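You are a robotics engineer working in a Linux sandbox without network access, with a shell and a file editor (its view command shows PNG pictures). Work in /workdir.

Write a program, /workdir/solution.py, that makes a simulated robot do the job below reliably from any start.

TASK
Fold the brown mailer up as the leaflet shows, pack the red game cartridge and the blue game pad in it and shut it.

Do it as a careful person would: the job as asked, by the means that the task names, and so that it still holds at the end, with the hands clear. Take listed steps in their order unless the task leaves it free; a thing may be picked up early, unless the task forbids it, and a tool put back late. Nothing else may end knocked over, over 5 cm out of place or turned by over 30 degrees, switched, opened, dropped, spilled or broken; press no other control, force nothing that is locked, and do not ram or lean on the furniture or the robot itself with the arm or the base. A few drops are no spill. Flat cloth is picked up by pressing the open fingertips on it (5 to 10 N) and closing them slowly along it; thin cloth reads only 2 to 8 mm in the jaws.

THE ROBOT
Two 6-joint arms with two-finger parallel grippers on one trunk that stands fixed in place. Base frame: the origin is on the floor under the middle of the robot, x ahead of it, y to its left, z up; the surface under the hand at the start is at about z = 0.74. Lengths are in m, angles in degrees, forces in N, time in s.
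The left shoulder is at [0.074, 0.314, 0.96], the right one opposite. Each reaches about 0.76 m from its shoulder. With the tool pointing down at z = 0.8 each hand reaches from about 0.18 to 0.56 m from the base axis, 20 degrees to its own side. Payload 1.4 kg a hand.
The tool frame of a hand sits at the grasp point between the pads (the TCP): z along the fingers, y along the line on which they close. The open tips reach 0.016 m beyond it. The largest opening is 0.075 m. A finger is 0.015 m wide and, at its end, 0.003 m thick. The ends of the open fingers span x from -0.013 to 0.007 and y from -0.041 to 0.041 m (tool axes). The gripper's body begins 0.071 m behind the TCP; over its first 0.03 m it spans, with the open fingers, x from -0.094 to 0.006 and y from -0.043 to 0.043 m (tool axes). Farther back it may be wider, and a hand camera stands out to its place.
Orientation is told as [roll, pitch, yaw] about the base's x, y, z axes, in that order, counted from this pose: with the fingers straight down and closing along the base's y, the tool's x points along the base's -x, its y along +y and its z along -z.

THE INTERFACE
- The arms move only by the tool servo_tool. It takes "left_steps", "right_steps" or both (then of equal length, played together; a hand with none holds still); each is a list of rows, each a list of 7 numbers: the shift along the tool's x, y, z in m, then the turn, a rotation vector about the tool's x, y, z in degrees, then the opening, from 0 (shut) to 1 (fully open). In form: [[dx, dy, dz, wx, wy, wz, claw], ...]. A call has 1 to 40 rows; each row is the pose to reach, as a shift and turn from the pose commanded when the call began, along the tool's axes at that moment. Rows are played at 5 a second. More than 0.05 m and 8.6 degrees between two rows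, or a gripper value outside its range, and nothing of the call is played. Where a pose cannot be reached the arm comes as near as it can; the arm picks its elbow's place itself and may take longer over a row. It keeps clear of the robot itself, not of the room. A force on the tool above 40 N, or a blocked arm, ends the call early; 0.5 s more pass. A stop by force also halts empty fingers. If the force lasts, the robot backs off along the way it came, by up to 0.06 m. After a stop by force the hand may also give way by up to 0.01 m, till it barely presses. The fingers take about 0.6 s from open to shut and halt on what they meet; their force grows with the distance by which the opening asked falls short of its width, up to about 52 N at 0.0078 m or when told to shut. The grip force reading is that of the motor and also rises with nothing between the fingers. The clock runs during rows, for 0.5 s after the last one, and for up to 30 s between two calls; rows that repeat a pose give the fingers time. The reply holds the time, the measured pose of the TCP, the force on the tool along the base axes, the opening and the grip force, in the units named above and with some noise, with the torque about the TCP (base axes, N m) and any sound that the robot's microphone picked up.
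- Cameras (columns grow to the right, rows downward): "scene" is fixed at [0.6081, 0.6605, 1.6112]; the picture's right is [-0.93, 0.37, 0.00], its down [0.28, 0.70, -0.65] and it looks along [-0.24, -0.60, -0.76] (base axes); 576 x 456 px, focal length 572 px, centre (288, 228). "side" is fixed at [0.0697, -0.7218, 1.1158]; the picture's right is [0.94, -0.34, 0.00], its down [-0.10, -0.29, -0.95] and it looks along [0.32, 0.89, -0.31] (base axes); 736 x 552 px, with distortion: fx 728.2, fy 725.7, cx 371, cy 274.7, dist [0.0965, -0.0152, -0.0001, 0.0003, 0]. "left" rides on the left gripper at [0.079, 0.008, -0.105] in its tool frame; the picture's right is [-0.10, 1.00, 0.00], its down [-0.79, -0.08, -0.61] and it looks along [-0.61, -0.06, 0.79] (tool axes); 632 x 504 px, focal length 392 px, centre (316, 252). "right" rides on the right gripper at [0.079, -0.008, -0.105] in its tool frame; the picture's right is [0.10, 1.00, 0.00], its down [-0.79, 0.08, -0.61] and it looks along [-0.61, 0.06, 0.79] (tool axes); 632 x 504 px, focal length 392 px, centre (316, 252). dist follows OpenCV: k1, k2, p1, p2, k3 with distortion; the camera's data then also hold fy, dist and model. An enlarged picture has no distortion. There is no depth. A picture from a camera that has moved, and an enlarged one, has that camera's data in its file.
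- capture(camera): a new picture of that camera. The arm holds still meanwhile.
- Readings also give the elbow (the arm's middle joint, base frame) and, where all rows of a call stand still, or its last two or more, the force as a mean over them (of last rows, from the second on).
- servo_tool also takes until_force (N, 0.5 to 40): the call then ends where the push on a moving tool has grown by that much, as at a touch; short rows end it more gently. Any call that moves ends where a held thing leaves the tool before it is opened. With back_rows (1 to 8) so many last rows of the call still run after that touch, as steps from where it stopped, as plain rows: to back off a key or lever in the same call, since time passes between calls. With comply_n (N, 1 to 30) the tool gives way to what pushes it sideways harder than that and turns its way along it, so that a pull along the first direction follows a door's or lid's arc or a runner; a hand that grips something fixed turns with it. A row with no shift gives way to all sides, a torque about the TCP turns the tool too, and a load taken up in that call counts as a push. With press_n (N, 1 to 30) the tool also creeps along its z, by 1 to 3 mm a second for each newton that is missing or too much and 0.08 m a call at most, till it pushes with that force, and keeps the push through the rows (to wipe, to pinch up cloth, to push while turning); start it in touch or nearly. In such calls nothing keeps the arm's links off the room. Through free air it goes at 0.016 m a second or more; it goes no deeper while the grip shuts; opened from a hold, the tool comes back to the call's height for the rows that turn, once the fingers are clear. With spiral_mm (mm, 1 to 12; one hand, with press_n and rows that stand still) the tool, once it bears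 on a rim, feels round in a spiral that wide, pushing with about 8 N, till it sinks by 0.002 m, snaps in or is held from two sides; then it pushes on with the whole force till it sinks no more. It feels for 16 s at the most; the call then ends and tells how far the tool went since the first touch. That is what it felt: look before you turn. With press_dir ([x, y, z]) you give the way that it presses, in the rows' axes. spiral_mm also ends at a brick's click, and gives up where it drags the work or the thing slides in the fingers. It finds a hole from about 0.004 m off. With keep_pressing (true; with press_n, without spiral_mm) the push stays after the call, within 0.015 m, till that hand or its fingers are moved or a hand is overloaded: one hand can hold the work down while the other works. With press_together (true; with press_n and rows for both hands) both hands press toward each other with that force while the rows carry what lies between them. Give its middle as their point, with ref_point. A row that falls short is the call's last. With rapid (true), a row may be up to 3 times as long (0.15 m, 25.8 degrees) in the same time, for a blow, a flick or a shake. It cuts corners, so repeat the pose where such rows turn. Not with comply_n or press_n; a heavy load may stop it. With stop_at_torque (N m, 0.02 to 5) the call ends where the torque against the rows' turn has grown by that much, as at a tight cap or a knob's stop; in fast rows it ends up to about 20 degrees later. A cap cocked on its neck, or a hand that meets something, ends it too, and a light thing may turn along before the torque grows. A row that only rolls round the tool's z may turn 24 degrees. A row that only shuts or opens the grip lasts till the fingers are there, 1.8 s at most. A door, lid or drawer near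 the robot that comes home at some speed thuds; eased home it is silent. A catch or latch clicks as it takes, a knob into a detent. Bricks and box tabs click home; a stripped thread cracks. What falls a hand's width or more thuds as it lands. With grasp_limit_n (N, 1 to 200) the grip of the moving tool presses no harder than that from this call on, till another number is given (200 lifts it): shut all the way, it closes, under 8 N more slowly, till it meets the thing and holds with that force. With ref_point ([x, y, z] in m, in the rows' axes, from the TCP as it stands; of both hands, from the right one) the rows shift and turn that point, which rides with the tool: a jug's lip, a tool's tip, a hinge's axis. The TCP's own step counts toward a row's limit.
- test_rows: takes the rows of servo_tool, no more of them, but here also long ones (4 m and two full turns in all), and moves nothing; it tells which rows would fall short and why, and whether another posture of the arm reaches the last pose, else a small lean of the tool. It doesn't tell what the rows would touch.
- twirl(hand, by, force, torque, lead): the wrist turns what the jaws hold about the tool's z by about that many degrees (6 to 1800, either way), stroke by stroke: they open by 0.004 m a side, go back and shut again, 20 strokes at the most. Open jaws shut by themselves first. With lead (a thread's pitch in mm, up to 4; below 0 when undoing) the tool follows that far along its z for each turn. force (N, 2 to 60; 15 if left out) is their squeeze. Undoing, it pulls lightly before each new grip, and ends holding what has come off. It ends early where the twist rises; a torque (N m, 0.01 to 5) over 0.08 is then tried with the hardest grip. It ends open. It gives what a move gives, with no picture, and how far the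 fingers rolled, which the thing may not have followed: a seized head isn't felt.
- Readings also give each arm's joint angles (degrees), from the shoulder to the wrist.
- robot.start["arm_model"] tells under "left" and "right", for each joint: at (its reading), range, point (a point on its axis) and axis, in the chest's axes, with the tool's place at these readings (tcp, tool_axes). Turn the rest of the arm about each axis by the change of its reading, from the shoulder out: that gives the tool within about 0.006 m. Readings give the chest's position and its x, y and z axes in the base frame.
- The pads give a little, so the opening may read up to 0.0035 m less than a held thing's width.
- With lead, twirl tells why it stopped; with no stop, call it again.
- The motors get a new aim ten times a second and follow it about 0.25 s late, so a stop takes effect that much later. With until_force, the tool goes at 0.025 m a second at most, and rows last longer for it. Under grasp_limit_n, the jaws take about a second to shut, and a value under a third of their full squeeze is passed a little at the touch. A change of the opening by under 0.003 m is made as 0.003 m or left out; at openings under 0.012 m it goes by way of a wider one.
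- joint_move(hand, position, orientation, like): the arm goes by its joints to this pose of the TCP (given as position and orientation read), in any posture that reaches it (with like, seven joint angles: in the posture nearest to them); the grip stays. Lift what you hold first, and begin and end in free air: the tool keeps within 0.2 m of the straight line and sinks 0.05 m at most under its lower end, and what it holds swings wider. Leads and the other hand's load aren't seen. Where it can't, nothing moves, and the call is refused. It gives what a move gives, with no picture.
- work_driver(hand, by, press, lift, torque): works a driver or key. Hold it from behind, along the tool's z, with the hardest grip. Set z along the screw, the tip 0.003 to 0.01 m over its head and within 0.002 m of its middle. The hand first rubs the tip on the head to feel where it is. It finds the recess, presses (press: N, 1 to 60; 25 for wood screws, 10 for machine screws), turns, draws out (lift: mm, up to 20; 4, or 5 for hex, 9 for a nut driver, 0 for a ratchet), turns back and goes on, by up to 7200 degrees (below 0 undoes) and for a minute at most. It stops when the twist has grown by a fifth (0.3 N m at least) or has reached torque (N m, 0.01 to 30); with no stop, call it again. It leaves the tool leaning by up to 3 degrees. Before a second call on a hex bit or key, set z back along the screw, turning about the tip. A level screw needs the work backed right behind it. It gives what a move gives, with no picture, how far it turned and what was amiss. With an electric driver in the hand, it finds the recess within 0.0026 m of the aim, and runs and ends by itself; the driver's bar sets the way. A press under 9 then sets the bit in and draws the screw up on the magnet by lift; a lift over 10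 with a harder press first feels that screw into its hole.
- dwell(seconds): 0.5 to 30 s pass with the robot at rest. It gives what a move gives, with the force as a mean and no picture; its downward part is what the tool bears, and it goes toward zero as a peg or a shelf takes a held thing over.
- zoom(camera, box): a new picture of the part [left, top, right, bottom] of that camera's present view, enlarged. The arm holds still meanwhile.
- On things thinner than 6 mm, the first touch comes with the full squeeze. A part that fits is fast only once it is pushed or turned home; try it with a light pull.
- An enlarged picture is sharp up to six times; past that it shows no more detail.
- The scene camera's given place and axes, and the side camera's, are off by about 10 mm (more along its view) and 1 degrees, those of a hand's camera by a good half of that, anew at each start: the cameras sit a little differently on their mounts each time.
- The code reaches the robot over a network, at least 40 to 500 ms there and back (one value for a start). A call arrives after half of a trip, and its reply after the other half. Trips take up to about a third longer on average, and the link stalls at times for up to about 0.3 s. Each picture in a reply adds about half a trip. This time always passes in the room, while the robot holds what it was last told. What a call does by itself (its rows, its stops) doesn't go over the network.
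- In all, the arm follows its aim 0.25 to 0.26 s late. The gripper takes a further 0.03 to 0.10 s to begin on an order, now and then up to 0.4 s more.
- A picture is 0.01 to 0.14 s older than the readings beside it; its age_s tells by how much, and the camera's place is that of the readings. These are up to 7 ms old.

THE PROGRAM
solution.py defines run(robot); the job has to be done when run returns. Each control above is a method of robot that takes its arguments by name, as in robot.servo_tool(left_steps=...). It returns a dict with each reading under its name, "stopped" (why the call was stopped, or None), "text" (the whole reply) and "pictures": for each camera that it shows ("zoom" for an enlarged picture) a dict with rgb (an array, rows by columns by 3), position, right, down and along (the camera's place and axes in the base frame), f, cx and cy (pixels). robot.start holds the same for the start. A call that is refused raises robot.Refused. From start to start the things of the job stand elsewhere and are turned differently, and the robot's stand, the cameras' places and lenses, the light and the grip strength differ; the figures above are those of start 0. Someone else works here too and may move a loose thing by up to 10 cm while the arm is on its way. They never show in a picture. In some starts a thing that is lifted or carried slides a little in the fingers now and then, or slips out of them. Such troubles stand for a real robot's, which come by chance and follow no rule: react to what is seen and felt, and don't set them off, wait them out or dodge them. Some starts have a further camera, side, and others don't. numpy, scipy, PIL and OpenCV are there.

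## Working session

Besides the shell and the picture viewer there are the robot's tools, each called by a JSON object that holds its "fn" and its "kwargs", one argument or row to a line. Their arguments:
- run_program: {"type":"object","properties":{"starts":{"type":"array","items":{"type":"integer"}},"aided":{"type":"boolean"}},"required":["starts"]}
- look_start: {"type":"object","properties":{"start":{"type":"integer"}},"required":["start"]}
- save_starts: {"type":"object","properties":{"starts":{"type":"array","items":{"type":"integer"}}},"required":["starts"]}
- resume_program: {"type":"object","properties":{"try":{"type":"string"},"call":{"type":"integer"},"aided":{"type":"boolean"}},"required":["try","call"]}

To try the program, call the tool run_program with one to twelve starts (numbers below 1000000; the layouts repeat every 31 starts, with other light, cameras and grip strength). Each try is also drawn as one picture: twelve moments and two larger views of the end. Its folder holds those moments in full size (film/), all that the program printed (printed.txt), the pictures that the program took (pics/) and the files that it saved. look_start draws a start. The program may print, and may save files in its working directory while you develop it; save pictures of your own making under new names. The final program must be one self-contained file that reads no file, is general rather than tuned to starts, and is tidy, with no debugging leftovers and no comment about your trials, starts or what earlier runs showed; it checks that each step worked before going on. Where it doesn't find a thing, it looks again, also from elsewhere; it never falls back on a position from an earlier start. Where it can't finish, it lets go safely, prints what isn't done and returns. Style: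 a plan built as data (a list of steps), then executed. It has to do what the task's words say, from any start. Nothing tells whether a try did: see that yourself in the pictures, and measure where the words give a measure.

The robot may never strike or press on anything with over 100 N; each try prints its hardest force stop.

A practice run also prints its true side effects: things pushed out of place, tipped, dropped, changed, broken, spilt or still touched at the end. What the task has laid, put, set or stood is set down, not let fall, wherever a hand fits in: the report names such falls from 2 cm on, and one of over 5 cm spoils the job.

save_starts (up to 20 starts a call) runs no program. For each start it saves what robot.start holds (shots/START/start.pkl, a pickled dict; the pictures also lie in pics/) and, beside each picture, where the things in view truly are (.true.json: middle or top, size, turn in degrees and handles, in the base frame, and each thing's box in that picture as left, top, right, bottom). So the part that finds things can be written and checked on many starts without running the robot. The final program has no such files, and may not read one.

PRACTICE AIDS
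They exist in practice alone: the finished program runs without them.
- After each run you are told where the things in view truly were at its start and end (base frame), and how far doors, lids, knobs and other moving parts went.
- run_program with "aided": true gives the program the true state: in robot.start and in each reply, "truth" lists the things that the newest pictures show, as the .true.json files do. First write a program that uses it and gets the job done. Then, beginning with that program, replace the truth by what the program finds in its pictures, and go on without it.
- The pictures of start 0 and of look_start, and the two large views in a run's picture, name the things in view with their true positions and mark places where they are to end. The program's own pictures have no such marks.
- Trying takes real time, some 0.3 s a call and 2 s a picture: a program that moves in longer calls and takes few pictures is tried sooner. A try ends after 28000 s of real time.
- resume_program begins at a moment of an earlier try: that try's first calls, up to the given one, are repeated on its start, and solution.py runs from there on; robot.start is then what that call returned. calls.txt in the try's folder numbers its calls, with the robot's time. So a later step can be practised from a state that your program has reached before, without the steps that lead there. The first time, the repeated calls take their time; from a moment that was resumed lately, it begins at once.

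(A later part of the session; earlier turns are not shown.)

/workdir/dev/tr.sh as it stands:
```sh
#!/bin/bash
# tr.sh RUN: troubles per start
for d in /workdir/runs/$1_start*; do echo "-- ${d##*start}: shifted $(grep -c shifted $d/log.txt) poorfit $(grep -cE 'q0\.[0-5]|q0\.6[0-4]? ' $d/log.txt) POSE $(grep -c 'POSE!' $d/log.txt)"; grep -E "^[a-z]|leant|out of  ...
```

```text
truly, at the start (base frame, m): brown mailer middle [0.414, -0.121, 0.741], turned 15.0 degrees; red game cartridge middle [0.396, 0.212, 0.748], turned -127.0 degrees; brown mailer inside top [0.413, -0.117, 0.743], turned 15.0 degrees; blue game pad middle [0.356, -0.405, 0.748], turned 168.0 degrees; brown mailer left lid wing middle [0.284, 0.005, 0.741], turned to 0.0 degrees (shut 90.0, open 0.0); brown mailer lid middle [0.374, 0.029, 0.741], turned to -0.0 degrees (shut 90.0, open 0.0); brown mailer tuck flap middle [0.355, 0.099, 0.741], turned to -0.0 degrees (shut 90.0, open 0.0); brown mailer left back ear middle [0.296, -0.073, 0.741], turned to 0.0 degrees (shut 90.0, open 0.0); brown mailer left front ear middle [0.336, -0.221, 0.741], turned to -0.0 degrees (shut 90.0, open 0.0); brown mailer back wall middle [0.394, -0.045, 0.741], turned to -0.0 degrees (shut 90.0, open 0.0); brown mailer front wall middle [0.434, -0.196, 0.741], turned to 0.0 degrees (shut 90.0, open 0.0); brown mailer left outer wall middle [0.305, -0.15, 0.741], turned to -0.0 degrees (shut 90.0, open 0.0); brown mailer left wall top middle [0.274, -0.158, 0.741], turned to -0.0 degrees (shut 90.0, open 0.0); brown mailer right lid wing middle [0.464, 0.052, 0.741], turned to 0.0 degrees (shut 90.0, open 0.0); brown mailer left inner wall middle [0.243, -0.166, 0.741], turned to -0.0 degrees (shut 90.0,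 open 0.0); brown mailer right back ear middle [0.492, -0.021, 0.741], turned to 0.0 degrees (shut 90.0, open 0.0)
truly, at the end (base frame, m): brown mailer middle [0.37, 0.005, 0.741], turned -91.0 degrees; red game cartridge middle [0.378, -0.001, 0.751], turned 179.0 degrees; brown mailer inside top [0.374, 0.005, 0.743], turned -91.0 degrees; blue game pad middle [0.368, 0.007, 0.767], turned -2.0 degrees; brown mailer left wall top middle [0.372, 0.085, 0.799], turned to 93.3 degrees (shut 90.0, open 0.0); brown mailer left front ear middle [0.344, 0.085, 0.769], turned to 89.4 degrees (shut 90.0, open 0.0); brown mailer left outer wall middle [0.372, 0.088, 0.771], turned to 89.5 degrees (shut 90.0, open 0.0); brown mailer right wall top middle [0.369, -0.076, 0.8], turned to 90.0 degrees (shut 90.0, open 0.0); brown mailer left inner wall middle [0.372, 0.081, 0.771], turned to 86.0 degrees (shut 90.0, open 0.0); brown mailer right front ear middle [0.34, -0.075, 0.769], turned to 89.4 degrees (shut 90.0, open 0.0); brown mailer left lid wing middle [0.373, 0.074, 0.776], turned to 96.8 degrees (shut 90.0, open 0.0); brown mailer right outer wall middle [0.368, -0.079, 0.771], turned to 89.5 degrees (shut 90.0, open 0.0); brown mailer left back ear middle [0.399, 0.084, 0.769], turned to 89.4 degrees (shut 90.0, open 0.0); brown mailer right inner wall middle [0.369, -0.072, 0.771], turned to 89.3 degrees (shut 90.0, open 0.0); brown mailer right lid wing middle [0.37, -0.065, 0.776], turned to 96.8 degrees (shut 90.0, open 0.0); brown mailer right back ear middle [0.396, -0.076, 0.769], turned to 89.4 degrees (shut 90.0, open 0.0)
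truly, parts that move: brown mailer left lid wing turns from 90 (shut) to 0 (open) degrees: 0 at the start, 0 to 165 on the way, 96.8 at the end; brown mailer lid turns from 90 (shut) to 0 (open) degrees: -0 at the start, -6.6 to 91.5 on the way, 91.5 at the end; brown mailer tuck flap turns from 90 (shut) to 0 (open) degrees: -0 at the start, -0 to 121.8 on the way, 88 at the end; brown mailer left back ear turns from 90 (shut) to 0 (open) degrees: 0 at the start, -10.2 to 142 on the way, 89.4 at the end; brown mailer left front ear turns from 90 (shut) to 0 (open) degrees: -0 at the start, -46.9 to 150.5 on the way, 89.4 at the end; brown mailer back wall turns from 90 (shut) to 0 (open) degrees: -0 at the start, -0.1 to 129.2 on the way, 91.3 at the end; brown mailer front wall turns from 90 (shut) to 0 (open) degrees: 0 at the start, 0 to 153.2 on the way, 89.1 at the end; brown mailer left outer wall turns from 90 (shut) to 0 (open) degrees: -0 at the start, -0 to 90.4 on the way, 89.5 at the end
ok 22

start 144: the program ran to its end; ended at 1038 s after 485 calls; force stops 0; side effects: none; picture: runs/062_start144/film.png
truly, at the start (base frame, m): brown mailer middle [0.368, 0.044, 0.741], turned 68.0 degrees; red game cartridge middle [0.555, 0.196, 0.748], turned -163.0 degrees; brown mailer inside top [0.365, 0.046, 0.743], turned 68.0 degrees; blue game pad middle [0.42, -0.369, 0.748], turned -49.0 degrees; brown mailer left inner wall middle [0.302, -0.119, 0.741], turned to -0.0 degrees (shut 90.0, open 0.0); brown mailer left wall top middle [0.314, -0.09, 0.741], turned to -0.0 degrees (shut 90.0, open 0.0); brown mailer left outer wall middle [0.326, -0.06, 0.741], turned to -0.0 degrees (shut 90.0, open 0.0); brown mailer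 left front ear middle [0.401, -0.078, 0.741], turned to -0.0 degrees (shut 90.0, open 0.0); brown mailer left back ear middle [0.26, -0.021, 0.741], turned to 0.0 degrees (shut 90.0, open 0.0); brown mailer front wall middle [0.44, 0.015, 0.741], turned to 0.0 degrees (shut 90.0, open 0.0); brown mailer left lid wing middle [0.19, 0.016, 0.741], turned to 0.0 degrees (shut 90.0, open 0.0); brown mailer back wall middle [0.296, 0.074, 0.741], turned to -0.0 degrees (shut 90.0, open 0.0); brown mailer lid middle [0.225, 0.102, 0.741], turned to -0.0 degrees (shut 90.0, open 0.0); brown mailer right lid wing middle [0.26, 0.188, 0.741], turned to 0.0 degrees (shut 90.0, open 0.0); brown mailer right front ear middle [0.477, 0.11, 0.741], turned to -0.0 degrees (shut 90.0, open 0.0); brown mailer right outer wall middle [0.41, 0.149, 0.741], turned to -0.0 degrees (shut 90.0, open 0.0)
truly, at the end (base frame, m): brown mailer middle [0.399, 0.007, 0.741], turned -84.0 degrees; red game cartridge middle [0.41, 0.004, 0.751], turned -173.0 degrees; brown mailer inside top [0.403, 0.007, 0.743], turned -84.0 degrees; blue game pad middle [0.397, 0.011, 0.767], turned 6.0 degrees; brown mailer right wall top middle [0.408, -0.073, 0.8], turned to 88.3 degrees (shut 90.0, open 0.0); brown mailer right front ear middle [0.38, -0.076, 0.769], turned to 89.4 degrees (shut 90.0, open 0.0); brown mailer left wall top middle [0.391, 0.086, 0.8], turned to 85.4 degrees (shut 90.0, open 0.0); brown mailer right outer wall middle [0.408, -0.076, 0.771], turned to 89.5 degrees (shut 90.0, open 0.0); brown mailer right inner wall middle [0.407, -0.069, 0.772], turned to 91.0 degrees (shut 90.0, open 0.0); brown mailer left front ear middle [0.363, 0.084, 0.769], turned to 89.4 degrees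 (shut 90.0, open 0.0); brown mailer left outer wall middle [0.391, 0.09, 0.771], turned to 89.5 degrees (shut 90.0, open 0.0); brown mailer right lid wing middle [0.408, -0.063, 0.776], turned to 94.1 degrees (shut 90.0, open 0.0); brown mailer left inner wall middle [0.392, 0.083, 0.772], turned to 93.9 degrees (shut 90.0, open 0.0); brown mailer right back ear middle [0.435, -0.07, 0.769], turned to 89.4 degrees (shut 90.0, open 0.0); brown mailer left lid wing middle [0.394, 0.076, 0.776], turned to 95.6 degrees (shut 90.0, open 0.0); brown mailer left back ear middle [0.418, 0.089, 0.769], turned to 89.4 degrees (shut 90.0, open 0.0)
truly, parts that move: brown mailer left inner wall turns from 90 (shut) to 0 (open) degrees: -0 at the start, -0 to 110.1 on the way, 93.9 at the end; brown mailer left wall top turns from 90 (shut) to 0 (open) degrees: -0 at the start, -0 to 99.1 on the way, 85.4 at the end; brown mailer left outer wall turns from 90 (shut) to 0 (open) degrees: -0 at the start, -0 to 90.4 on the way, 89.5 at the end; brown mailer left front ear turns from 90 (shut) to 0 (open) degrees: -0 at the start, -46.7 to 151.1 on the way, 89.4 at the end; brown mailer left back ear turns from 90 (shut) to 0 (open) degrees: 0 at the start, -10.2 to 145.9 on the way, 89.4 at the end; brown mailer front wall turns from 90 (shut) to 0 (open) degrees: 0 at the start, 0 to 153.2 on the way, 89.1 at the end; brown mailer left lid wing turns from 90 (shut) to 0 (open) degrees: 0 at the start, 0 to 162.3 on the way, 95.6 at the end; brown mailer back wall turns from 90 (shut) to 0 (open) degrees: -0 at the start, -0 to 128.8 on the way, 91.3 at the end
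ok 22

start 120: the program ran to its end; ended at 999 s after 489 calls; force stops 0; side effects: none; picture: runs/062_start120/film.png
truly, at the start (base frame, m): brown mailer middle [0.454, 0.01, 0.741], turned -149.0 degrees; red game cartridge middle [0.415, 0.307, 0.748], turned 154.0 degrees; brown mailer inside top [0.456, 0.007, 0.743], turned -149.0 degrees; blue game pad middle [0.461, -0.25, 0.748], turned -5.0 degrees; brown mailer right front ear middle [0.327, 0.024, 0.741], turned to -0.0 degrees (shut 90.0, open 0.0); brown mailer front wall middle [0.414, 0.077, 0.741], turned to 0.0 degrees (shut 90.0, open 0.0); brown mailer right outer wall middle [0.357, -0.047, 0.741], turned to -0.0 degrees (shut 90.0, open 0.0); brown mailer right wall top middle [0.329, -0.064, 0.741], turned to -0.0 degrees (shut 90.0, open 0.0); brown mailer left front ear middle [0.502, 0.128, 0.741], turned to -0.0 degrees (shut 90.0, open 0.0); brown mailer right inner wall middle [0.302, -0.08, 0.741], turned to -0.0 degrees (shut 90.0, open 0.0); brown mailer right back ear middle [0.406, -0.107, 0.741], turned to 0.0 degrees (shut 90.0, open 0.0); brown mailer left outer wall middle [0.55, 0.067, 0.741], turned to -0.0 degrees (shut 90.0, open 0.0); brown mailer back wall middle [0.493, -0.057, 0.741], turned to -0.0 degrees (shut 90.0, open 0.0); brown mailer left wall top middle [0.578, 0.084, 0.741], turned to -0.0 degrees (shut 90.0, open 0.0); brown mailer left back ear middle [0.58, -0.004, 0.741], turned to 0.0 degrees (shut 90.0, open 0.0); brown mailer left inner wall middle [0.605, 0.1, 0.741], turned to -0.0 degrees (shut 90.0, open 0.0)
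truly, at the end (base frame, m): brown mailer middle [0.394, 0.006, 0.741], turned -87.0 degrees; red game cartridge middle [0.406, 0.0, 0.751], turned 3.0 degrees; brown mailer inside top [0.398, 0.006, 0.743], turned -87.0 degrees; blue game pad middle [0.391, 0.01, 0.767], turned 5.0 degrees; brown mailer right wall top middle [0.398, -0.074, 0.8], turned to 88.8 degrees (shut 90.0, open 0.0); brown mailer left wall top middle [0.39, 0.086, 0.8], turned to 87.8 degrees (shut 90.0, open 0.0); brown mailer right front ear middle [0.37, -0.075, 0.769], turned to 89.4 degrees (shut 90.0, open 0.0); brown mailer left front ear middle [0.362, 0.085, 0.769], turned to 89.4 degrees (shut 90.0, open 0.0); brown mailer right outer wall middle [0.399, -0.077, 0.771], turned to 89.5 degrees (shut 90.0, open 0.0); brown mailer left outer wall middle [0.39, 0.09, 0.771], turned to 89.5 degrees (shut 90.0, open 0.0); brown mailer right inner wall middle [0.398, -0.07, 0.771], turned to 90.4 degrees (shut 90.0, open 0.0); brown mailer left inner wall middle [0.39, 0.082, 0.772], turned to 91.5 degrees (shut 90.0, open 0.0); brown mailer right lid wing middle [0.399, -0.065, 0.776], turned to 92.9 degrees (shut 90.0, open 0.0); brown mailer left lid wing middle [0.392, 0.076, 0.776], turned to 94.7 degrees (shut 90.0, open 0.0); brown mailer left back ear middle [0.417, 0.088, 0.769], turned to 89.4 degrees (shut 90.0, open 0.0); brown mailer right back ear middle [0.425, -0.072, 0.769], turned to 89.4 degrees (shut 90.0, open 0.0)
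truly, parts that move: brown mailer right front ear turns from 90 (shut) to 0 (open) degrees: -0 at the start, -46.8 to 146.6 on the way, 89.4 at the end; brown mailer front wall turns from 90 (shut) to 0 (open) degrees: 0 at the start, 0 to 153.2 on the way, 89.1 at the end; brown mailer right outer wall turns from 90 (shut) to 0 (open) degrees: -0 at the start, -1.5 to 90.4 on the way, 89.5 at the end; brown mailer right wall top turns from 90 (shut) to 0 (open) degrees: -0 at the start, -0.1 to 99.2 on the way, 88.8 at the end; brown mailer left front ear turns from 90 (shut) to 0 (open) degrees: -0 at the start, -46.8 to 148.2 on the way, 89.4 at the end; brown mailer right inner wall turns from 90 (shut) to 0 (open) degrees: -0 at the start, -0 to 107.1 on the way, 90.4 at the end; brown mailer right back ear turns from 90 (shut) to 0 (open) degrees: 0 at the start, 0 to 149.5 on the way, 89.4 at the end; brown mailer left outer wall turns from 90 (shut) to 0 (open) degrees: -0 at the start, -0 to 90.4 on the way, 89.5 at the end
ok 22

start 128: the program ran to its end; ended at 1145 s after 495 calls; force stops 0; side effects: none; picture: runs/062_start128/film.png
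truly, at the start (base frame, m): brown mailer middle [0.467, 0.05, 0.741], turned 113.0 degrees; red game cartridge middle [0.541, 0.358, 0.748], turned 136.0 degrees; brown mailer inside top [0.463, 0.049, 0.743], turned 113.0 degrees; blue game pad middle [0.509, -0.253, 0.748], turned 129.0 degrees; brown mailer left lid wing middle [0.362, -0.096, 0.741], turned to 0.0 degrees (shut 90.0, open 0.0); brown mailer right inner wall middle [0.396, 0.212, 0.741], turned to 0.0 degrees (shut 90.0, open 0.0); folded yellow t-shirt middle [0.636, 0.775, 0.771], turned -89.0 degrees; folded yellow t-shirt middle [0.628, 0.766, 0.75], turned -91.0 degrees; brown mailer right wall top middle [0.409, 0.183, 0.741], turned to -0.0 degrees (shut 90.0, open 0.0); brown mailer left back ear middle [0.437, -0.073, 0.741], turned to 0.0 degrees (shut 90.0, open 0.0)
truly, at the end (base frame, m): brown mailer middle [0.399, 0.009, 0.741], turned -85.0 degrees; red game cartridge middle [0.409, 0.002, 0.751], turned 7.0 degrees; brown mailer inside top [0.403, 0.01, 0.743], turned -85.0 degrees; blue game pad middle [0.397, 0.01, 0.767], turned -174.0 degrees; brown mailer left wall top middle [0.391, 0.089, 0.799], turned to 93.4 degrees (shut 90.0, open 0.0); brown mailer left front ear middle [0.363, 0.087, 0.769], turned to 89.4 degrees (shut 90.0, open 0.0); brown mailer right wall top middle [0.406, -0.07, 0.8], turned to 89.1 degrees (shut 90.0, open 0.0); brown mailer left outer wall middle [0.391, 0.093, 0.771], turned to 89.5 degrees (shut 90.0, open 0.0); brown mailer right front ear middle [0.378, -0.073, 0.769], turned to 89.4 degrees (shut 90.0, open 0.0); brown mailer left inner wall middle [0.392, 0.086, 0.771], turned to 85.8 degrees (shut 90.0, open 0.0); brown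 mailer left lid wing middle [0.394, 0.079, 0.776], turned to 96.5 degrees (shut 90.0, open 0.0); brown mailer right outer wall middle [0.407, -0.074, 0.771], turned to 89.5 degrees (shut 90.0, open 0.0); brown mailer left back ear middle [0.418, 0.092, 0.769], turned to 89.4 degrees (shut 90.0, open 0.0); brown mailer right inner wall middle [0.406, -0.067, 0.771], turned to 90.2 degrees (shut 90.0, open 0.0); brown mailer right lid wing middle [0.407, -0.061, 0.776], turned to 93.2 degrees (shut 90.0, open 0.0); brown mailer right back ear middle [0.433, -0.068, 0.769], turned to 89.4 degrees (shut 90.0, open 0.0)
truly, parts that move: brown mailer left lid wing turns from 90 (shut) to 0 (open) degrees: 0 at the start, -0.1 to 162.8 on the way, 96.5 at the end; brown mailer right inner wall turns from 90 (shut) to 0 (open) degrees: 0 at the start, 0 to 110.6 on the way, 90.2 at the end; brown mailer right wall top turns from 90 (shut) to 0 (open) degrees: -0 at the start, -0 to 98.8 on the way, 89.1 at the end; brown mailer left back ear turns from 90 (shut) to 0 (open) degrees: 0 at the start, -10.3 to 136.7 on the way, 89.4 at the end; brown mailer right outer wall turns from 90 (shut) to 0 (open) degrees: -0 at the start, -1.4 to 90.4 on the way, 89.5 at the end; brown mailer right back ear turns from 90 (shut) to 0 (open) degrees: 0 at the start, 0 to 135.8 on the way, 89.4 at the end; brown mailer right front ear turns from 90 (shut) to 0 (open) degrees: -0 at the start, -46.3 to 146.3 on the way, 89.4 at the end; brown mailer right lid wing turns from 90 (shut) to 0 (open) degrees: 0 at the start, 0 to 157.9 on the way, 93.2 at the end
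ok 22

start 141: the program ran to its end; ended at 1074 s after 515 calls; force stops 0; side effects: none; picture: runs/062_start141/film.png
truly, at the start (base frame, m): brown mailer middle [0.48, 0.122, 0.741], turned 126.0 degrees; red game cartridge middle [0.401, 0.415, 0.748], turned 176.0 degrees; brown mailer inside top [0.477, 0.119, 0.743], turned 126.0 degrees; blue game pad middle [0.527, -0.273, 0.748], turned 3.0 degrees; brown mailer right back ear middle [0.359, 0.159, 0.741], turned to 0.0 degrees (shut 90.0, open 0.0); brown mailer right inner wall middle [0.377, 0.265, 0.741], turned to -0.0 degrees (shut 90.0, open 0.0); brown mailer right wall top middle [0.395, 0.239, 0.741], turned to -0.0 degrees (shut 90.0, open 0.0); brown mailer right outer wall middle [0.414, 0.213, 0.741], turned to -0.0 degrees (shut 90.0, open 0.0); brown mailer right lid wing middle [0.3, 0.107, 0.741], turned to 0.0 degrees (shut 90.0, open 0.0); brown mailer right front ear middle [0.483, 0.248, 0.741], turned to -0.0 degrees (shut 90.0, open 0.0); brown mailer back wall middle [0.417, 0.076, 0.741], turned to -0.0 degrees (shut 90.0, open 0.0); brown mailer lid middle [0.355, 0.031, 0.741], turned to -0.0 degrees (shut 90.0, open 0.0); brown mailer front wall middle [0.543, 0.167, 0.741], turned to 0.0 degrees (shut 90.0, open 0.0); brown mailer tuck flap middle [0.296, -0.011, 0.741], turned to -0.0 degrees (shut 90.0, open 0.0); brown mailer left back ear middle [0.477, -0.005, 0.741], turned to 0.0 degrees (shut 90.0, open 0.0); brown mailer left lid wing middle [0.409, -0.044, 0.741], turned to 0.0 degrees (shut 90.0, open 0.0)
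truly, at the end (base frame, m): brown mailer middle [0.395, 0.006, 0.741], turned -88.0 degrees; red game cartridge middle [0.404, 0.008, 0.751], turned 3.0 degrees; brown mailer inside top [0.399, 0.006, 0.743], turned -88.0 degrees; blue game pad middle [0.394, 0.011, 0.767], turned -175.0 degrees; brown mailer right wall top middle [0.398, -0.074, 0.799], turned to 92.4 degrees (shut 90.0, open 0.0); brown mailer left wall top middle [0.391, 0.086, 0.8], turned to 86.2 degrees (shut 90.0, open 0.0); brown mailer right front ear middle [0.37, -0.075, 0.769], turned to 89.4 degrees (shut 90.0, open 0.0); brown mailer left front ear middle [0.363, 0.085, 0.769], turned to 89.4 degrees (shut 90.0, open 0.0); brown mailer right outer wall middle [0.398, -0.077, 0.771], turned to 89.5 degrees (shut 90.0, open 0.0); brown mailer left outer wall middle [0.391, 0.09, 0.771], turned to 89.5 degrees (shut 90.0, open 0.0); brown mailer right inner wall middle [0.398, -0.07, 0.771], turned to 86.9 degrees (shut 90.0, open 0.0); brown mailer right lid wing middle [0.399, -0.065, 0.776], turned to 93.0 degrees (shut 90.0, open 0.0); brown mailer left inner wall middle [0.391, 0.082, 0.772], turned to 93.1 degrees (shut 90.0, open 0.0); brown mailer left lid wing middle [0.393, 0.078, 0.776], turned to 91.6 degrees (shut 90.0, open 0.0); brown mailer right back ear middle [0.425, -0.073, 0.769], turned to 89.4 degrees (shut 90.0, open 0.0); brown mailer left back ear middle [0.418, 0.087, 0.769], turned to 89.4 degrees (shut 90.0, open 0.0)
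truly, parts that move: brown mailer right back ear turns from 90 (shut) to 0 (open) degrees: 0 at the start, 0 to 140.5 on the way, 89.4 at the end; brown mailer right inner wall turns from 90 (shut) to 0 (open) degrees: -0 at the start, -0 to 110.3 on the way, 86.9 at the end; brown mailer right wall top turns from 90 (shut) to 0 (open) degrees: -0 at the start, -0 to 99.4 on the way, 92.4 at the end; brown mailer right outer wall turns from 90 (shut) to 0 (open) degrees: -0 at the start, -1.6 to 90.4 on the way, 89.5 at the end; brown mailer right lid wing turns from 90 (shut) to 0 (open) degrees: 0 at the start, 0 to 158 on the way, 93 at the end; brown mailer right front ear turns from 90 (shut) to 0 (open) degrees: -0 at the start, -46.7 to 154.3 on the way, 89.4 at the end; brown mailer back wall turns from 90 (shut) to 0 (open) degrees: -0 at the start, -0 to 129 on the way, 91.3 at the end; brown mailer lid turns from 90 (shut) to 0 (open) degrees: -0 at the start, -6.6 to 91.5 on the way, 91.5 at the end
ok 22

start 117: the program ran to its end; ended at 1141 s after 501 calls; force stops 0; side effects: none; picture: runs/062_start117/film.png
truly, at the start (base frame, m): brown mailer middle [0.494, -0.056, 0.741], turned 158.0 degrees; red game cartridge middle [0.493, 0.166, 0.748], turned -5.0 degrees; brown mailer inside top [0.493, -0.06, 0.743], turned 158.0 degrees; blue game pad middle [0.48, -0.432, 0.748], turned -122.0 degrees; brown mailer right lid wing middle [0.35, -0.165, 0.741], turned to 0.0 degrees (shut 90.0, open 0.0); brown mailer tuck flap middle [0.409, -0.267, 0.741], turned to -0.0 degrees (shut 90.0, open 0.0); brown mailer lid middle [0.436, -0.199, 0.741], turned to -0.0 degrees (shut 90.0, open 0.0); brown mailer right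 back ear middle [0.372, -0.089, 0.741], turned to 0.0 degrees (shut 90.0, open 0.0); brown mailer back wall middle [0.465, -0.129, 0.741], turned to -0.0 degrees (shut 90.0, open 0.0); brown mailer left lid wing middle [0.523, -0.234, 0.741], turned to 0.0 degrees (shut 90.0, open 0.0); brown mailer right outer wall middle [0.39, -0.014, 0.741], turned to -0.0 degrees (shut 90.0, open 0.0); brown mailer right wall top middle [0.36, -0.002, 0.741], turned to -0.0 degrees (shut 90.0, open 0.0); brown mailer right inner wall middle [0.331, 0.01, 0.741], turned to -0.0 degrees (shut 90.0, open 0.0); brown mailer left back ear middle [0.559, -0.165, 0.741], turned to 0.0 degrees (shut 90.0, open 0.0); brown mailer right front ear middle [0.429, 0.053, 0.741], turned to -0.0 degrees (shut 90.0, open 0.0); brown mailer left outer wall middle [0.598, -0.098, 0.741], turned to -0.0 degrees (shut 90.0, open 0.0)
truly, at the end (base frame, m): brown mailer middle [0.399, 0.002, 0.741], turned -84.0 degrees; red game cartridge middle [0.41, -0.004, 0.751], turned 5.0 degrees; brown mailer inside top [0.403, 0.002, 0.743], turned -84.0 degrees; blue game pad middle [0.399, 0.003, 0.767], turned 6.0 degrees; brown mailer left wall top middle [0.392, 0.082, 0.799], turned to 93.4 degrees (shut 90.0, open 0.0); brown mailer left front ear middle [0.364, 0.079, 0.769], turned to 89.4 degrees (shut 90.0, open 0.0); brown mailer left outer wall middle [0.391, 0.085, 0.771], turned to 89.5 degrees (shut 90.0, open 0.0); brown mailer right wall top middle [0.407, -0.078, 0.799], turned to 90.8 degrees (shut 90.0, open 0.0); brown mailer left inner wall middle [0.392, 0.078, 0.771], turned to 85.9 degrees (shut 90.0, open 0.0); brown mailer right front ear middle [0.379, -0.08, 0.769], turned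 to 89.4 degrees (shut 90.0, open 0.0); brown mailer left lid wing middle [0.394, 0.073, 0.776], turned to 93.5 degrees (shut 90.0, open 0.0); brown mailer left back ear middle [0.419, 0.084, 0.769], turned to 89.4 degrees (shut 90.0, open 0.0); brown mailer right outer wall middle [0.407, -0.081, 0.771], turned to 89.5 degrees (shut 90.0, open 0.0); brown mailer right inner wall middle [0.407, -0.074, 0.771], turned to 88.5 degrees (shut 90.0, open 0.0); brown mailer right lid wing middle [0.408, -0.068, 0.776], turned to 93.5 degrees (shut 90.0, open 0.0); brown mailer right back ear middle [0.434, -0.075, 0.769], turned to 89.4 degrees (shut 90.0, open 0.0)
truly, parts that move: brown mailer right lid wing turns from 90 (shut) to 0 (open) degrees: 0 at the start, 0 to 158.6 on the way, 93.5 at the end; brown mailer tuck flap turns from 90 (shut) to 0 (open) degrees: -0 at the start, -0 to 124.1 on the way, 88.1 at the end; brown mailer lid turns from 90 (shut) to 0 (open) degrees: -0 at the start, -6.2 to 91.5 on the way, 91.5 at the end; brown mailer right back ear turns from 90 (shut) to 0 (open) degrees: 0 at the start, 0 to 144 on the way, 89.4 at the end; brown mailer back wall turns from 90 (shut) to 0 (open) degrees: -0 at the start, -0.1 to 127.7 on the way, 91.3 at the end; brown mailer left lid wing turns from 90 (shut) to 0 (open) degrees: 0 at the start, 0 to 158.5 on the way, 93.5 at the end; brown mailer right outer wall turns from 90 (shut) to 0 (open) degrees: -0 at the start, -0.9 to 90.4 on the way, 89.5 at the end; brown mailer right wall top turns from 90 (shut) to 0 (open) degrees: -0 at the start, -0.1 to 99.2 on the way, 90.8 at the end
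ok 22

start 124: the program ran to its end; ended at 1044 s after 502 calls; force stops 0; side effects: none; picture: runs/062_start124/film.png
truly, at the start (base frame, m): brown mailer middle [0.307, 0.098, 0.741], turned -77.0 degrees; red game cartridge middle [0.547, 0.276, 0.748], turned -61.0 degrees; brown mailer inside top [0.311, 0.099, 0.743], turned -77.0 degrees; blue game pad middle [0.434, -0.257, 0.748], turned 16.0 degrees; brown mailer right inner wall middle [0.345, -0.074, 0.741], turned to -0.0 degrees (shut 90.0, open 0.0); brown mailer right wall top middle [0.338, -0.044, 0.741], turned to -0.0 degrees (shut 90.0, open 0.0); brown mailer right outer wall middle [0.331, -0.012, 0.741], turned to -0.0 degrees (shut 90.0, open 0.0); brown mailer right front ear middle [0.254, -0.018, 0.741], turned to -0.0 degrees (shut 90.0, open 0.0); brown mailer right back ear middle [0.404, 0.016, 0.741], turned to 0.0 degrees (shut 90.0, open 0.0); brown mailer front wall middle [0.231, 0.081, 0.741], turned to 0.0 degrees (shut 90.0, open 0.0); brown mailer right lid wing middle [0.478, 0.041, 0.741], turned to 0.0 degrees (shut 90.0, open 0.0); brown mailer back wall middle [0.383, 0.115, 0.741], turned to -0.0 degrees (shut 90.0, open 0.0); brown mailer left inner wall middle [0.268, 0.27, 0.741], turned to -0.0 degrees (shut 90.0, open 0.0); brown mailer lid middle [0.458, 0.131, 0.741], turned to -0.0 degrees (shut 90.0, open 0.0); brown mailer left wall top middle [0.275, 0.239, 0.741], turned to -0.0 degrees (shut 90.0, open 0.0); brown mailer left front ear middle [0.21, 0.18, 0.741], turned to -0.0 degrees (shut 90.0, open 0.0)
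truly, at the end (base frame, m): brown mailer middle [0.398, 0.001, 0.741], turned -87.0 degrees; red game cartridge middle [0.407, -0.005, 0.751], turned -178.0 degrees; brown mailer inside top [0.402, 0.002, 0.743], turned -87.0 degrees; blue game pad middle [0.397, 0.001, 0.767], turned -176.0 degrees; brown mailer left wall top middle [0.394, 0.082, 0.8], turned to 87.2 degrees (shut 90.0, open 0.0); brown mailer right wall top middle [0.402, -0.079, 0.799], turned to 92.9 degrees (shut 90.0, open 0.0); brown mailer left front ear middle [0.366, 0.08, 0.769], turned to 89.4 degrees (shut 90.0, open 0.0); brown mailer left outer wall middle [0.394, 0.085, 0.771], turned to 89.5 degrees (shut 90.0, open 0.0); brown mailer right front ear middle [0.374, -0.08, 0.769], turned to 89.4 degrees (shut 90.0, open 0.0); brown mailer left inner wall middle [0.394, 0.078, 0.772], turned to 92.1 degrees (shut 90.0, open 0.0); brown mailer right outer wall middle [0.402, -0.082, 0.771], turned to 89.5 degrees (shut 90.0, open 0.0); brown mailer left lid wing middle [0.396, 0.071, 0.776], turned to 96.8 degrees (shut 90.0, open 0.0); brown mailer left back ear middle [0.421, 0.083, 0.769], turned to 89.4 degrees (shut 90.0, open 0.0); brown mailer right inner wall middle [0.402, -0.075, 0.771], turned to 86.4 degrees (shut 90.0, open 0.0); brown mailer right lid wing middle [0.403, -0.069, 0.776], turned to 95.1 degrees (shut 90.0, open 0.0); brown mailer right back ear middle [0.429, -0.077, 0.769], turned to 89.4 degrees (shut 90.0, open 0.0)
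truly, parts that move: brown mailer right inner wall turns from 90 (shut) to 0 (open) degrees: -0 at the start, -0.1 to 110.6 on the way, 86.4 at the end; brown mailer right wall top turns from 90 (shut) to 0 (open) degrees: -0 at the start, -0 to 99.2 on the way, 92.9 at the end; brown mailer right outer wall turns from 90 (shut) to 0 (open) degrees: -0 at the start, -0 to 90.3 on the way, 89.5 at the end; brown mailer right front ear turns from 90 (shut) to 0 (open) degrees: -0 at the start, -47.2 to 154.1 on the way, 89.4 at the end; brown mailer right back ear turns from 90 (shut) to 0 (open) degrees: 0 at the start, 0 to 142.4 on the way, 89.4 at the end; brown mailer front wall turns from 90 (shut) to 0 (open) degrees: 0 at the start, 0 to 153.3 on the way, 89.1 at the end; brown mailer right lid wing turns from 90 (shut) to 0 (open) degrees: 0 at the start, 0 to 161.6 on the way, 95.1 at the end; brown mailer back wall turns from 90 (shut) to 0 (open) degrees: -0 at the start, -0.1 to 128.9 on the way, 91.3 at the end
ok 22

start 125: the program ran to its end; ended at 979 s after 464 calls; force stops 0; side effects: none; picture: runs/062_start125/film.png
truly, at the start (base frame, m): brown mailer middle [0.4, 0.013, 0.741], turned -31.0 degrees; red game cartridge middle [0.45, 0.408, 0.748], turned -113.0 degrees; brown mailer inside top [0.402, 0.016, 0.743], turned -31.0 degrees; blue game pad middle [0.408, -0.226, 0.748], turned 160.0 degrees; brown mailer left back ear middle [0.352, 0.13, 0.741], turned to 0.0 degrees (shut 90.0, open 0.0); brown mailer left wall top middle [0.275, 0.086, 0.741], turned to -0.0 degrees (shut 90.0, open 0.0); brown mailer left inner wall middle [0.248, 0.102, 0.741], turned to -0.0 degrees (shut 90.0, open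 0.0); brown mailer left outer wall middle [0.303, 0.07, 0.741], turned to -0.0 degrees (shut 90.0, open 0.0); brown mailer left lid wing middle [0.398, 0.193, 0.741], turned to 0.0 degrees (shut 90.0, open 0.0); brown mailer left front ear middle [0.274, -0.002, 0.741], turned to -0.0 degrees (shut 90.0, open 0.0); brown mailer back wall middle [0.44, 0.08, 0.741], turned to -0.0 degrees (shut 90.0, open 0.0); brown mailer lid middle [0.478, 0.146, 0.741], turned to -0.0 degrees (shut 90.0, open 0.0); brown mailer front wall middle [0.36, -0.054, 0.741], turned to 0.0 degrees (shut 90.0, open 0.0); brown mailer tuck flap middle [0.515, 0.208, 0.741], turned to -0.0 degrees (shut 90.0, open 0.0); brown mailer right back ear middle [0.526, 0.027, 0.741], turned to 0.0 degrees (shut 90.0, open 0.0); brown mailer right lid wing middle [0.558, 0.098, 0.741], turned to 0.0 degrees (shut 90.0, open 0.0)
truly, at the end (base frame, m): brown mailer middle [0.385, 0.0, 0.741], turned -84.0 degrees; red game cartridge middle [0.395, -0.006, 0.751], turned -173.0 degrees; brown mailer inside top [0.389, 0.0, 0.743], turned -84.0 degrees; blue game pad middle [0.383, 0.003, 0.767], turned -172.0 degrees; brown mailer right wall top middle [0.394, -0.08, 0.799], turned to 92.2 degrees (shut 90.0, open 0.0); brown mailer left wall top middle [0.376, 0.08, 0.8], turned to 86.7 degrees (shut 90.0, open 0.0); brown mailer right front ear middle [0.366, -0.083, 0.769], turned to 89.4 degrees (shut 90.0, open 0.0); brown mailer right outer wall middle [0.395, -0.083, 0.771], turned to 89.5 degrees (shut 90.0, open 0.0); brown mailer left front ear middle [0.348, 0.076, 0.769], turned to 89.4 degrees (shut 90.0, open 0.0); brown mailer left outer wall middle [0.376, 0.083, 0.771], turned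 to 89.5 degrees (shut 90.0, open 0.0); brown mailer right inner wall middle [0.394, -0.076, 0.771], turned to 87.1 degrees (shut 90.0, open 0.0); brown mailer right lid wing middle [0.394, -0.07, 0.776], turned to 93.8 degrees (shut 90.0, open 0.0); brown mailer left inner wall middle [0.377, 0.076, 0.772], turned to 92.5 degrees (shut 90.0, open 0.0); brown mailer left lid wing middle [0.379, 0.069, 0.776], turned to 98.5 degrees (shut 90.0, open 0.0); brown mailer left back ear middle [0.403, 0.083, 0.769], turned to 89.4 degrees (shut 90.0, open 0.0); brown mailer right back ear middle [0.421, -0.077, 0.769], turned to 89.4 degrees (shut 90.0, open 0.0)
truly, parts that move: brown mailer left back ear turns from 90 (shut) to 0 (open) degrees: 0 at the start, -10.9 to 144.8 on the way, 89.4 at the end; brown mailer left wall top turns from 90 (shut) to 0 (open) degrees: -0 at the start, -0.1 to 99.2 on the way, 86.7 at the end; brown mailer left inner wall turns from 90 (shut) to 0 (open) degrees: -0 at the start, -0.1 to 105.7 on the way, 92.5 at the end; brown mailer left outer wall turns from 90 (shut) to 0 (open) degrees: -0 at the start, -0 to 90.4 on the way, 89.5 at the end; brown mailer left lid wing turns from 90 (shut) to 0 (open) degrees: 0 at the start, -0.1 to 167.2 on the way, 98.5 at the end; brown mailer left front ear turns from 90 (shut) to 0 (open) degrees: -0 at the start, -46.6 to 153.9 on the way, 89.4 at the end; brown mailer back wall turns from 90 (shut) to 0 (open) degrees: -0 at the start, -0.1 to 128.8 on the way, 91.3 at the end; brown mailer lid turns from 90 (shut) to 0 (open) degrees: -0 at the start, -6.8 to 91.5 on the way, 91.5 at the end
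ok 22

start 126: the program ran to its end; ended at 1103 s after 516 calls; force stops 0; side effects: none; picture: runs/062_start126/film.png
truly, at the start (base frame, m): brown mailer middle [0.486, -0.117, 0.741], turned -89.0 degrees; red game cartridge middle [0.497, 0.155, 0.748], turned 41.0 degrees; brown mailer inside top [0.49, -0.117, 0.743], turned -89.0 degrees; blue game pad middle [0.574, -0.389, 0.748], turned -35.0 degrees; folded yellow t-shirt middle [0.586, 0.625, 0.771], turned -89.0 degrees; folded yellow t-shirt middle [0.578, 0.617, 0.75], turned -91.0 degrees; brown mailer right inner wall middle [0.489, -0.293, 0.741], turned to -0.0 degrees (shut 90.0, open 0.0); brown mailer right wall top middle [0.489, -0.261, 0.741], turned to -0.0 degrees (shut 90.0, open 0.0); brown mailer right front ear middle [0.412, -0.219, 0.741], turned to -0.0 degrees (shut 90.0, open 0.0)
truly, at the end (base frame, m): brown mailer middle [0.393, -0.004, 0.741], turned -84.0 degrees; red game cartridge middle [0.406, -0.012, 0.751], turned 6.0 degrees; brown mailer inside top [0.396, -0.004, 0.743], turned -84.0 degrees; blue game pad middle [0.392, -0.001, 0.767], turned 9.0 degrees; brown mailer right wall top middle [0.401, -0.084, 0.799], turned to 92.9 degrees (shut 90.0, open 0.0); brown mailer right front ear middle [0.373, -0.087, 0.769], turned to 89.4 degrees (shut 90.0, open 0.0); brown mailer left wall top middle [0.384, 0.076, 0.799], turned to 91.1 degrees (shut 90.0, open 0.0); brown mailer right outer wall middle [0.401, -0.087, 0.771], turned to 89.5 degrees (shut 90.0, open 0.0); brown mailer right inner wall middle [0.4, -0.08, 0.771], turned to 86.4 degrees (shut 90.0, open 0.0); brown mailer right lid wing middle [0.401, -0.074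, 0.776], turned to 94.8 degrees (shut 90.0, open 0.0); brown mailer left front ear middle [0.356, 0.073, 0.769], turned to 89.4 degrees (shut 90.0, open 0.0); brown mailer left outer wall middle [0.384, 0.079, 0.771], turned to 89.5 degrees (shut 90.0, open 0.0); brown mailer right back ear middle [0.428, -0.081, 0.769], turned to 89.4 degrees (shut 90.0, open 0.0); brown mailer left inner wall middle [0.385, 0.072, 0.771], turned to 88.1 degrees (shut 90.0, open 0.0); brown mailer left lid wing middle [0.387, 0.065, 0.776], turned to 96.8 degrees (shut 90.0, open 0.0); brown mailer left back ear middle [0.411, 0.078, 0.769], turned to 89.4 degrees (shut 90.0, open 0.0)
truly, parts that move: brown mailer right inner wall turns from 90 (shut) to 0 (open) degrees: -0 at the start, -0 to 109.2 on the way, 86.4 at the end; brown mailer right wall top turns from 90 (shut) to 0 (open) degrees: -0 at the start, -0 to 99.2 on the way, 92.9 at the end; brown mailer right front ear turns from 90 (shut) to 0 (open) degrees: -0 at the start, -47.2 to 151.2 on the way, 89.4 at the end; brown mailer left inner wall turns from 90 (shut) to 0 (open) degrees: -0 at the start, -0 to 110.6 on the way, 88.1 at the end; brown mailer left wall top turns from 90 (shut) to 0 (open) degrees: -0 at the start, -0 to 99.2 on the way, 91.1 at the end; brown mailer left front ear turns from 90 (shut) to 0 (open) degrees: -0 at the start, -47.2 to 146.3 on the way, 89.4 at the end; brown mailer left outer wall turns from 90 (shut) to 0 (open) degrees: -0 at the start, -1.4 to 90.4 on the way, 89.5 at the end; brown mailer right outer wall turns from 90 (shut) to 0 (open) degrees: -0 at the start, -0 to 90.4 on the way, 89.5 at the end
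ok 22
```

```bash
cd /workdir && dev/tr.sh 062; cat runs/062_start104/log.txt | sed 's/array//g; s/  */ /g' | cut -c1-200
```

```text
-- 104: shifted 0 poorfit 0 POSE 0
clear the pad away: the blue game pad is not in the fingers
clear the pad away: the right hand cannot reach [ 763. -208.  792.]
clear the pad away: the right hand cannot reach [ 766. -210.  792.]
-- 114: shifted 2 poorfit 0 POSE 1
clear the cartridge away: the red game cartridge is not in the fingers
pack the pad: the blue game pad is not in the fingers
-- 117: shifted 8 poorfit 0 POSE 0
-- 120: shifted 6 poorfit 0 POSE 0
-- 124: shifted 3 poorfit 1 POSE 0
pack the cartridge: the red game cartridge is not in the fingers
-- 125: shifted 2 poorfit 0 POSE 0
-- 126: shifted 7 poorfit 0 POSE 0
-- 128: shifted 4 poorfit 0 POSE 0
bend the front wall upright: the right hand cannot reach [357.  83. 826.]
-- 135: shifted 4 poorfit 0 POSE 0
pack the pad: the blue game pad is not in the fingers
-- 141: shifted 5 poorfit 2 POSE 1
pack the cartridge: the red game cartridge is not in the mailer
-- 143: shifted 5 poorfit 0 POSE 0
shut the lid: no free way for the right hand
-- 144: shifted 4 poorfit 0 POSE 0
 see#11 l q0.99 d[33.5 1.8 -2.1] e[-8.4 -1.8 0.1]
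 see#13 l q0.99 d[1.1 2.1 0.1] e[-7.3 0.2 0.2]
 see#16 r q0.96 d[4.1 4.6 0.3] e[-3.2 4.8 0.5]
 see#18 r q1.0 d[-0.1 -0.2 0.1] e[-3.3 4.6 0.5]
== 0 find the mailer ck19 t=43 cpu=6 [517. -23. 129.] edge 366.0
 item#20 scene red [ 1.1 -0.5] [623.2 230.7] err [-29.8 -6.3 -0.5]
 item#22 left red [ 0.6 -0.8] [643.2 244.7] err [-9.8 7.7 -1. ]
 item#24 left red [ 0.6 -0.9] [642.9 247.7] err [-10.1 10.7 -0.5]
 #28 picked [-0.7 -0.4 -0.9 -0.1 -0. -0.1] op64.7 | x 517 y -23 yaw 129
 #32 put [ 0.9 -0.8 -2.4 -0.1 0.2 0. ] op64.7 | 
 item#35 left red [ 0.5 -0.5] [536.4 339.1] err [-9.6 8.1 -0.8]
== 1 clear the cartridge away ck36 t=68 cpu=7 [517. -23. 129.] 
 item#37 scene blu [ 1.2 -0.7] [ 733.8 -239.6] err [-30.2 -7.6 0.8]
 item#39 right blu [ 0.7 -1.1] [ 755.4 -227.1] err [-8.6 4.9 -0.4]
 item#41 right blu [ 0.6 -1.2] [ 755. -227.] err [-9. 5. -0.7]
 #45 picked [-0.7 0.4 0.6 0.1 0. 0.4] op0.0 | 
clear the pad away: the blue game pad is not in the fingers
 see#49 l q0.98 d[-0.7 -1. -0.1] e[-4. 3.6 0.4]
 item#52 right blu [ 0.4 -1.4] [ 817.3 -225.2] err [-11.7 5.8 -0.1]
 item#54 right blu [ 0.4 -1.1] [ 820.1 -221.2] err [-8.9 9.8 0.3]
clear the pad away: the right hand cannot reach [ 763. -208. 792.]
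 see#57 l q0.98 d[ 0. -0.5 0. ] e[-4. 3.1 0.4]
 item#60 right blu [ 0.5 -0.7] [ 823. -222.4] err [-6. 8.6 0.2]
clear the pad away: the right hand cannot reach [ 766. -210. 792.]
END FAILED clear the pad away: Trouble('the right hand cannot reach [ 766. -210. 792.]') 2 [517. -23. 129.] 
```

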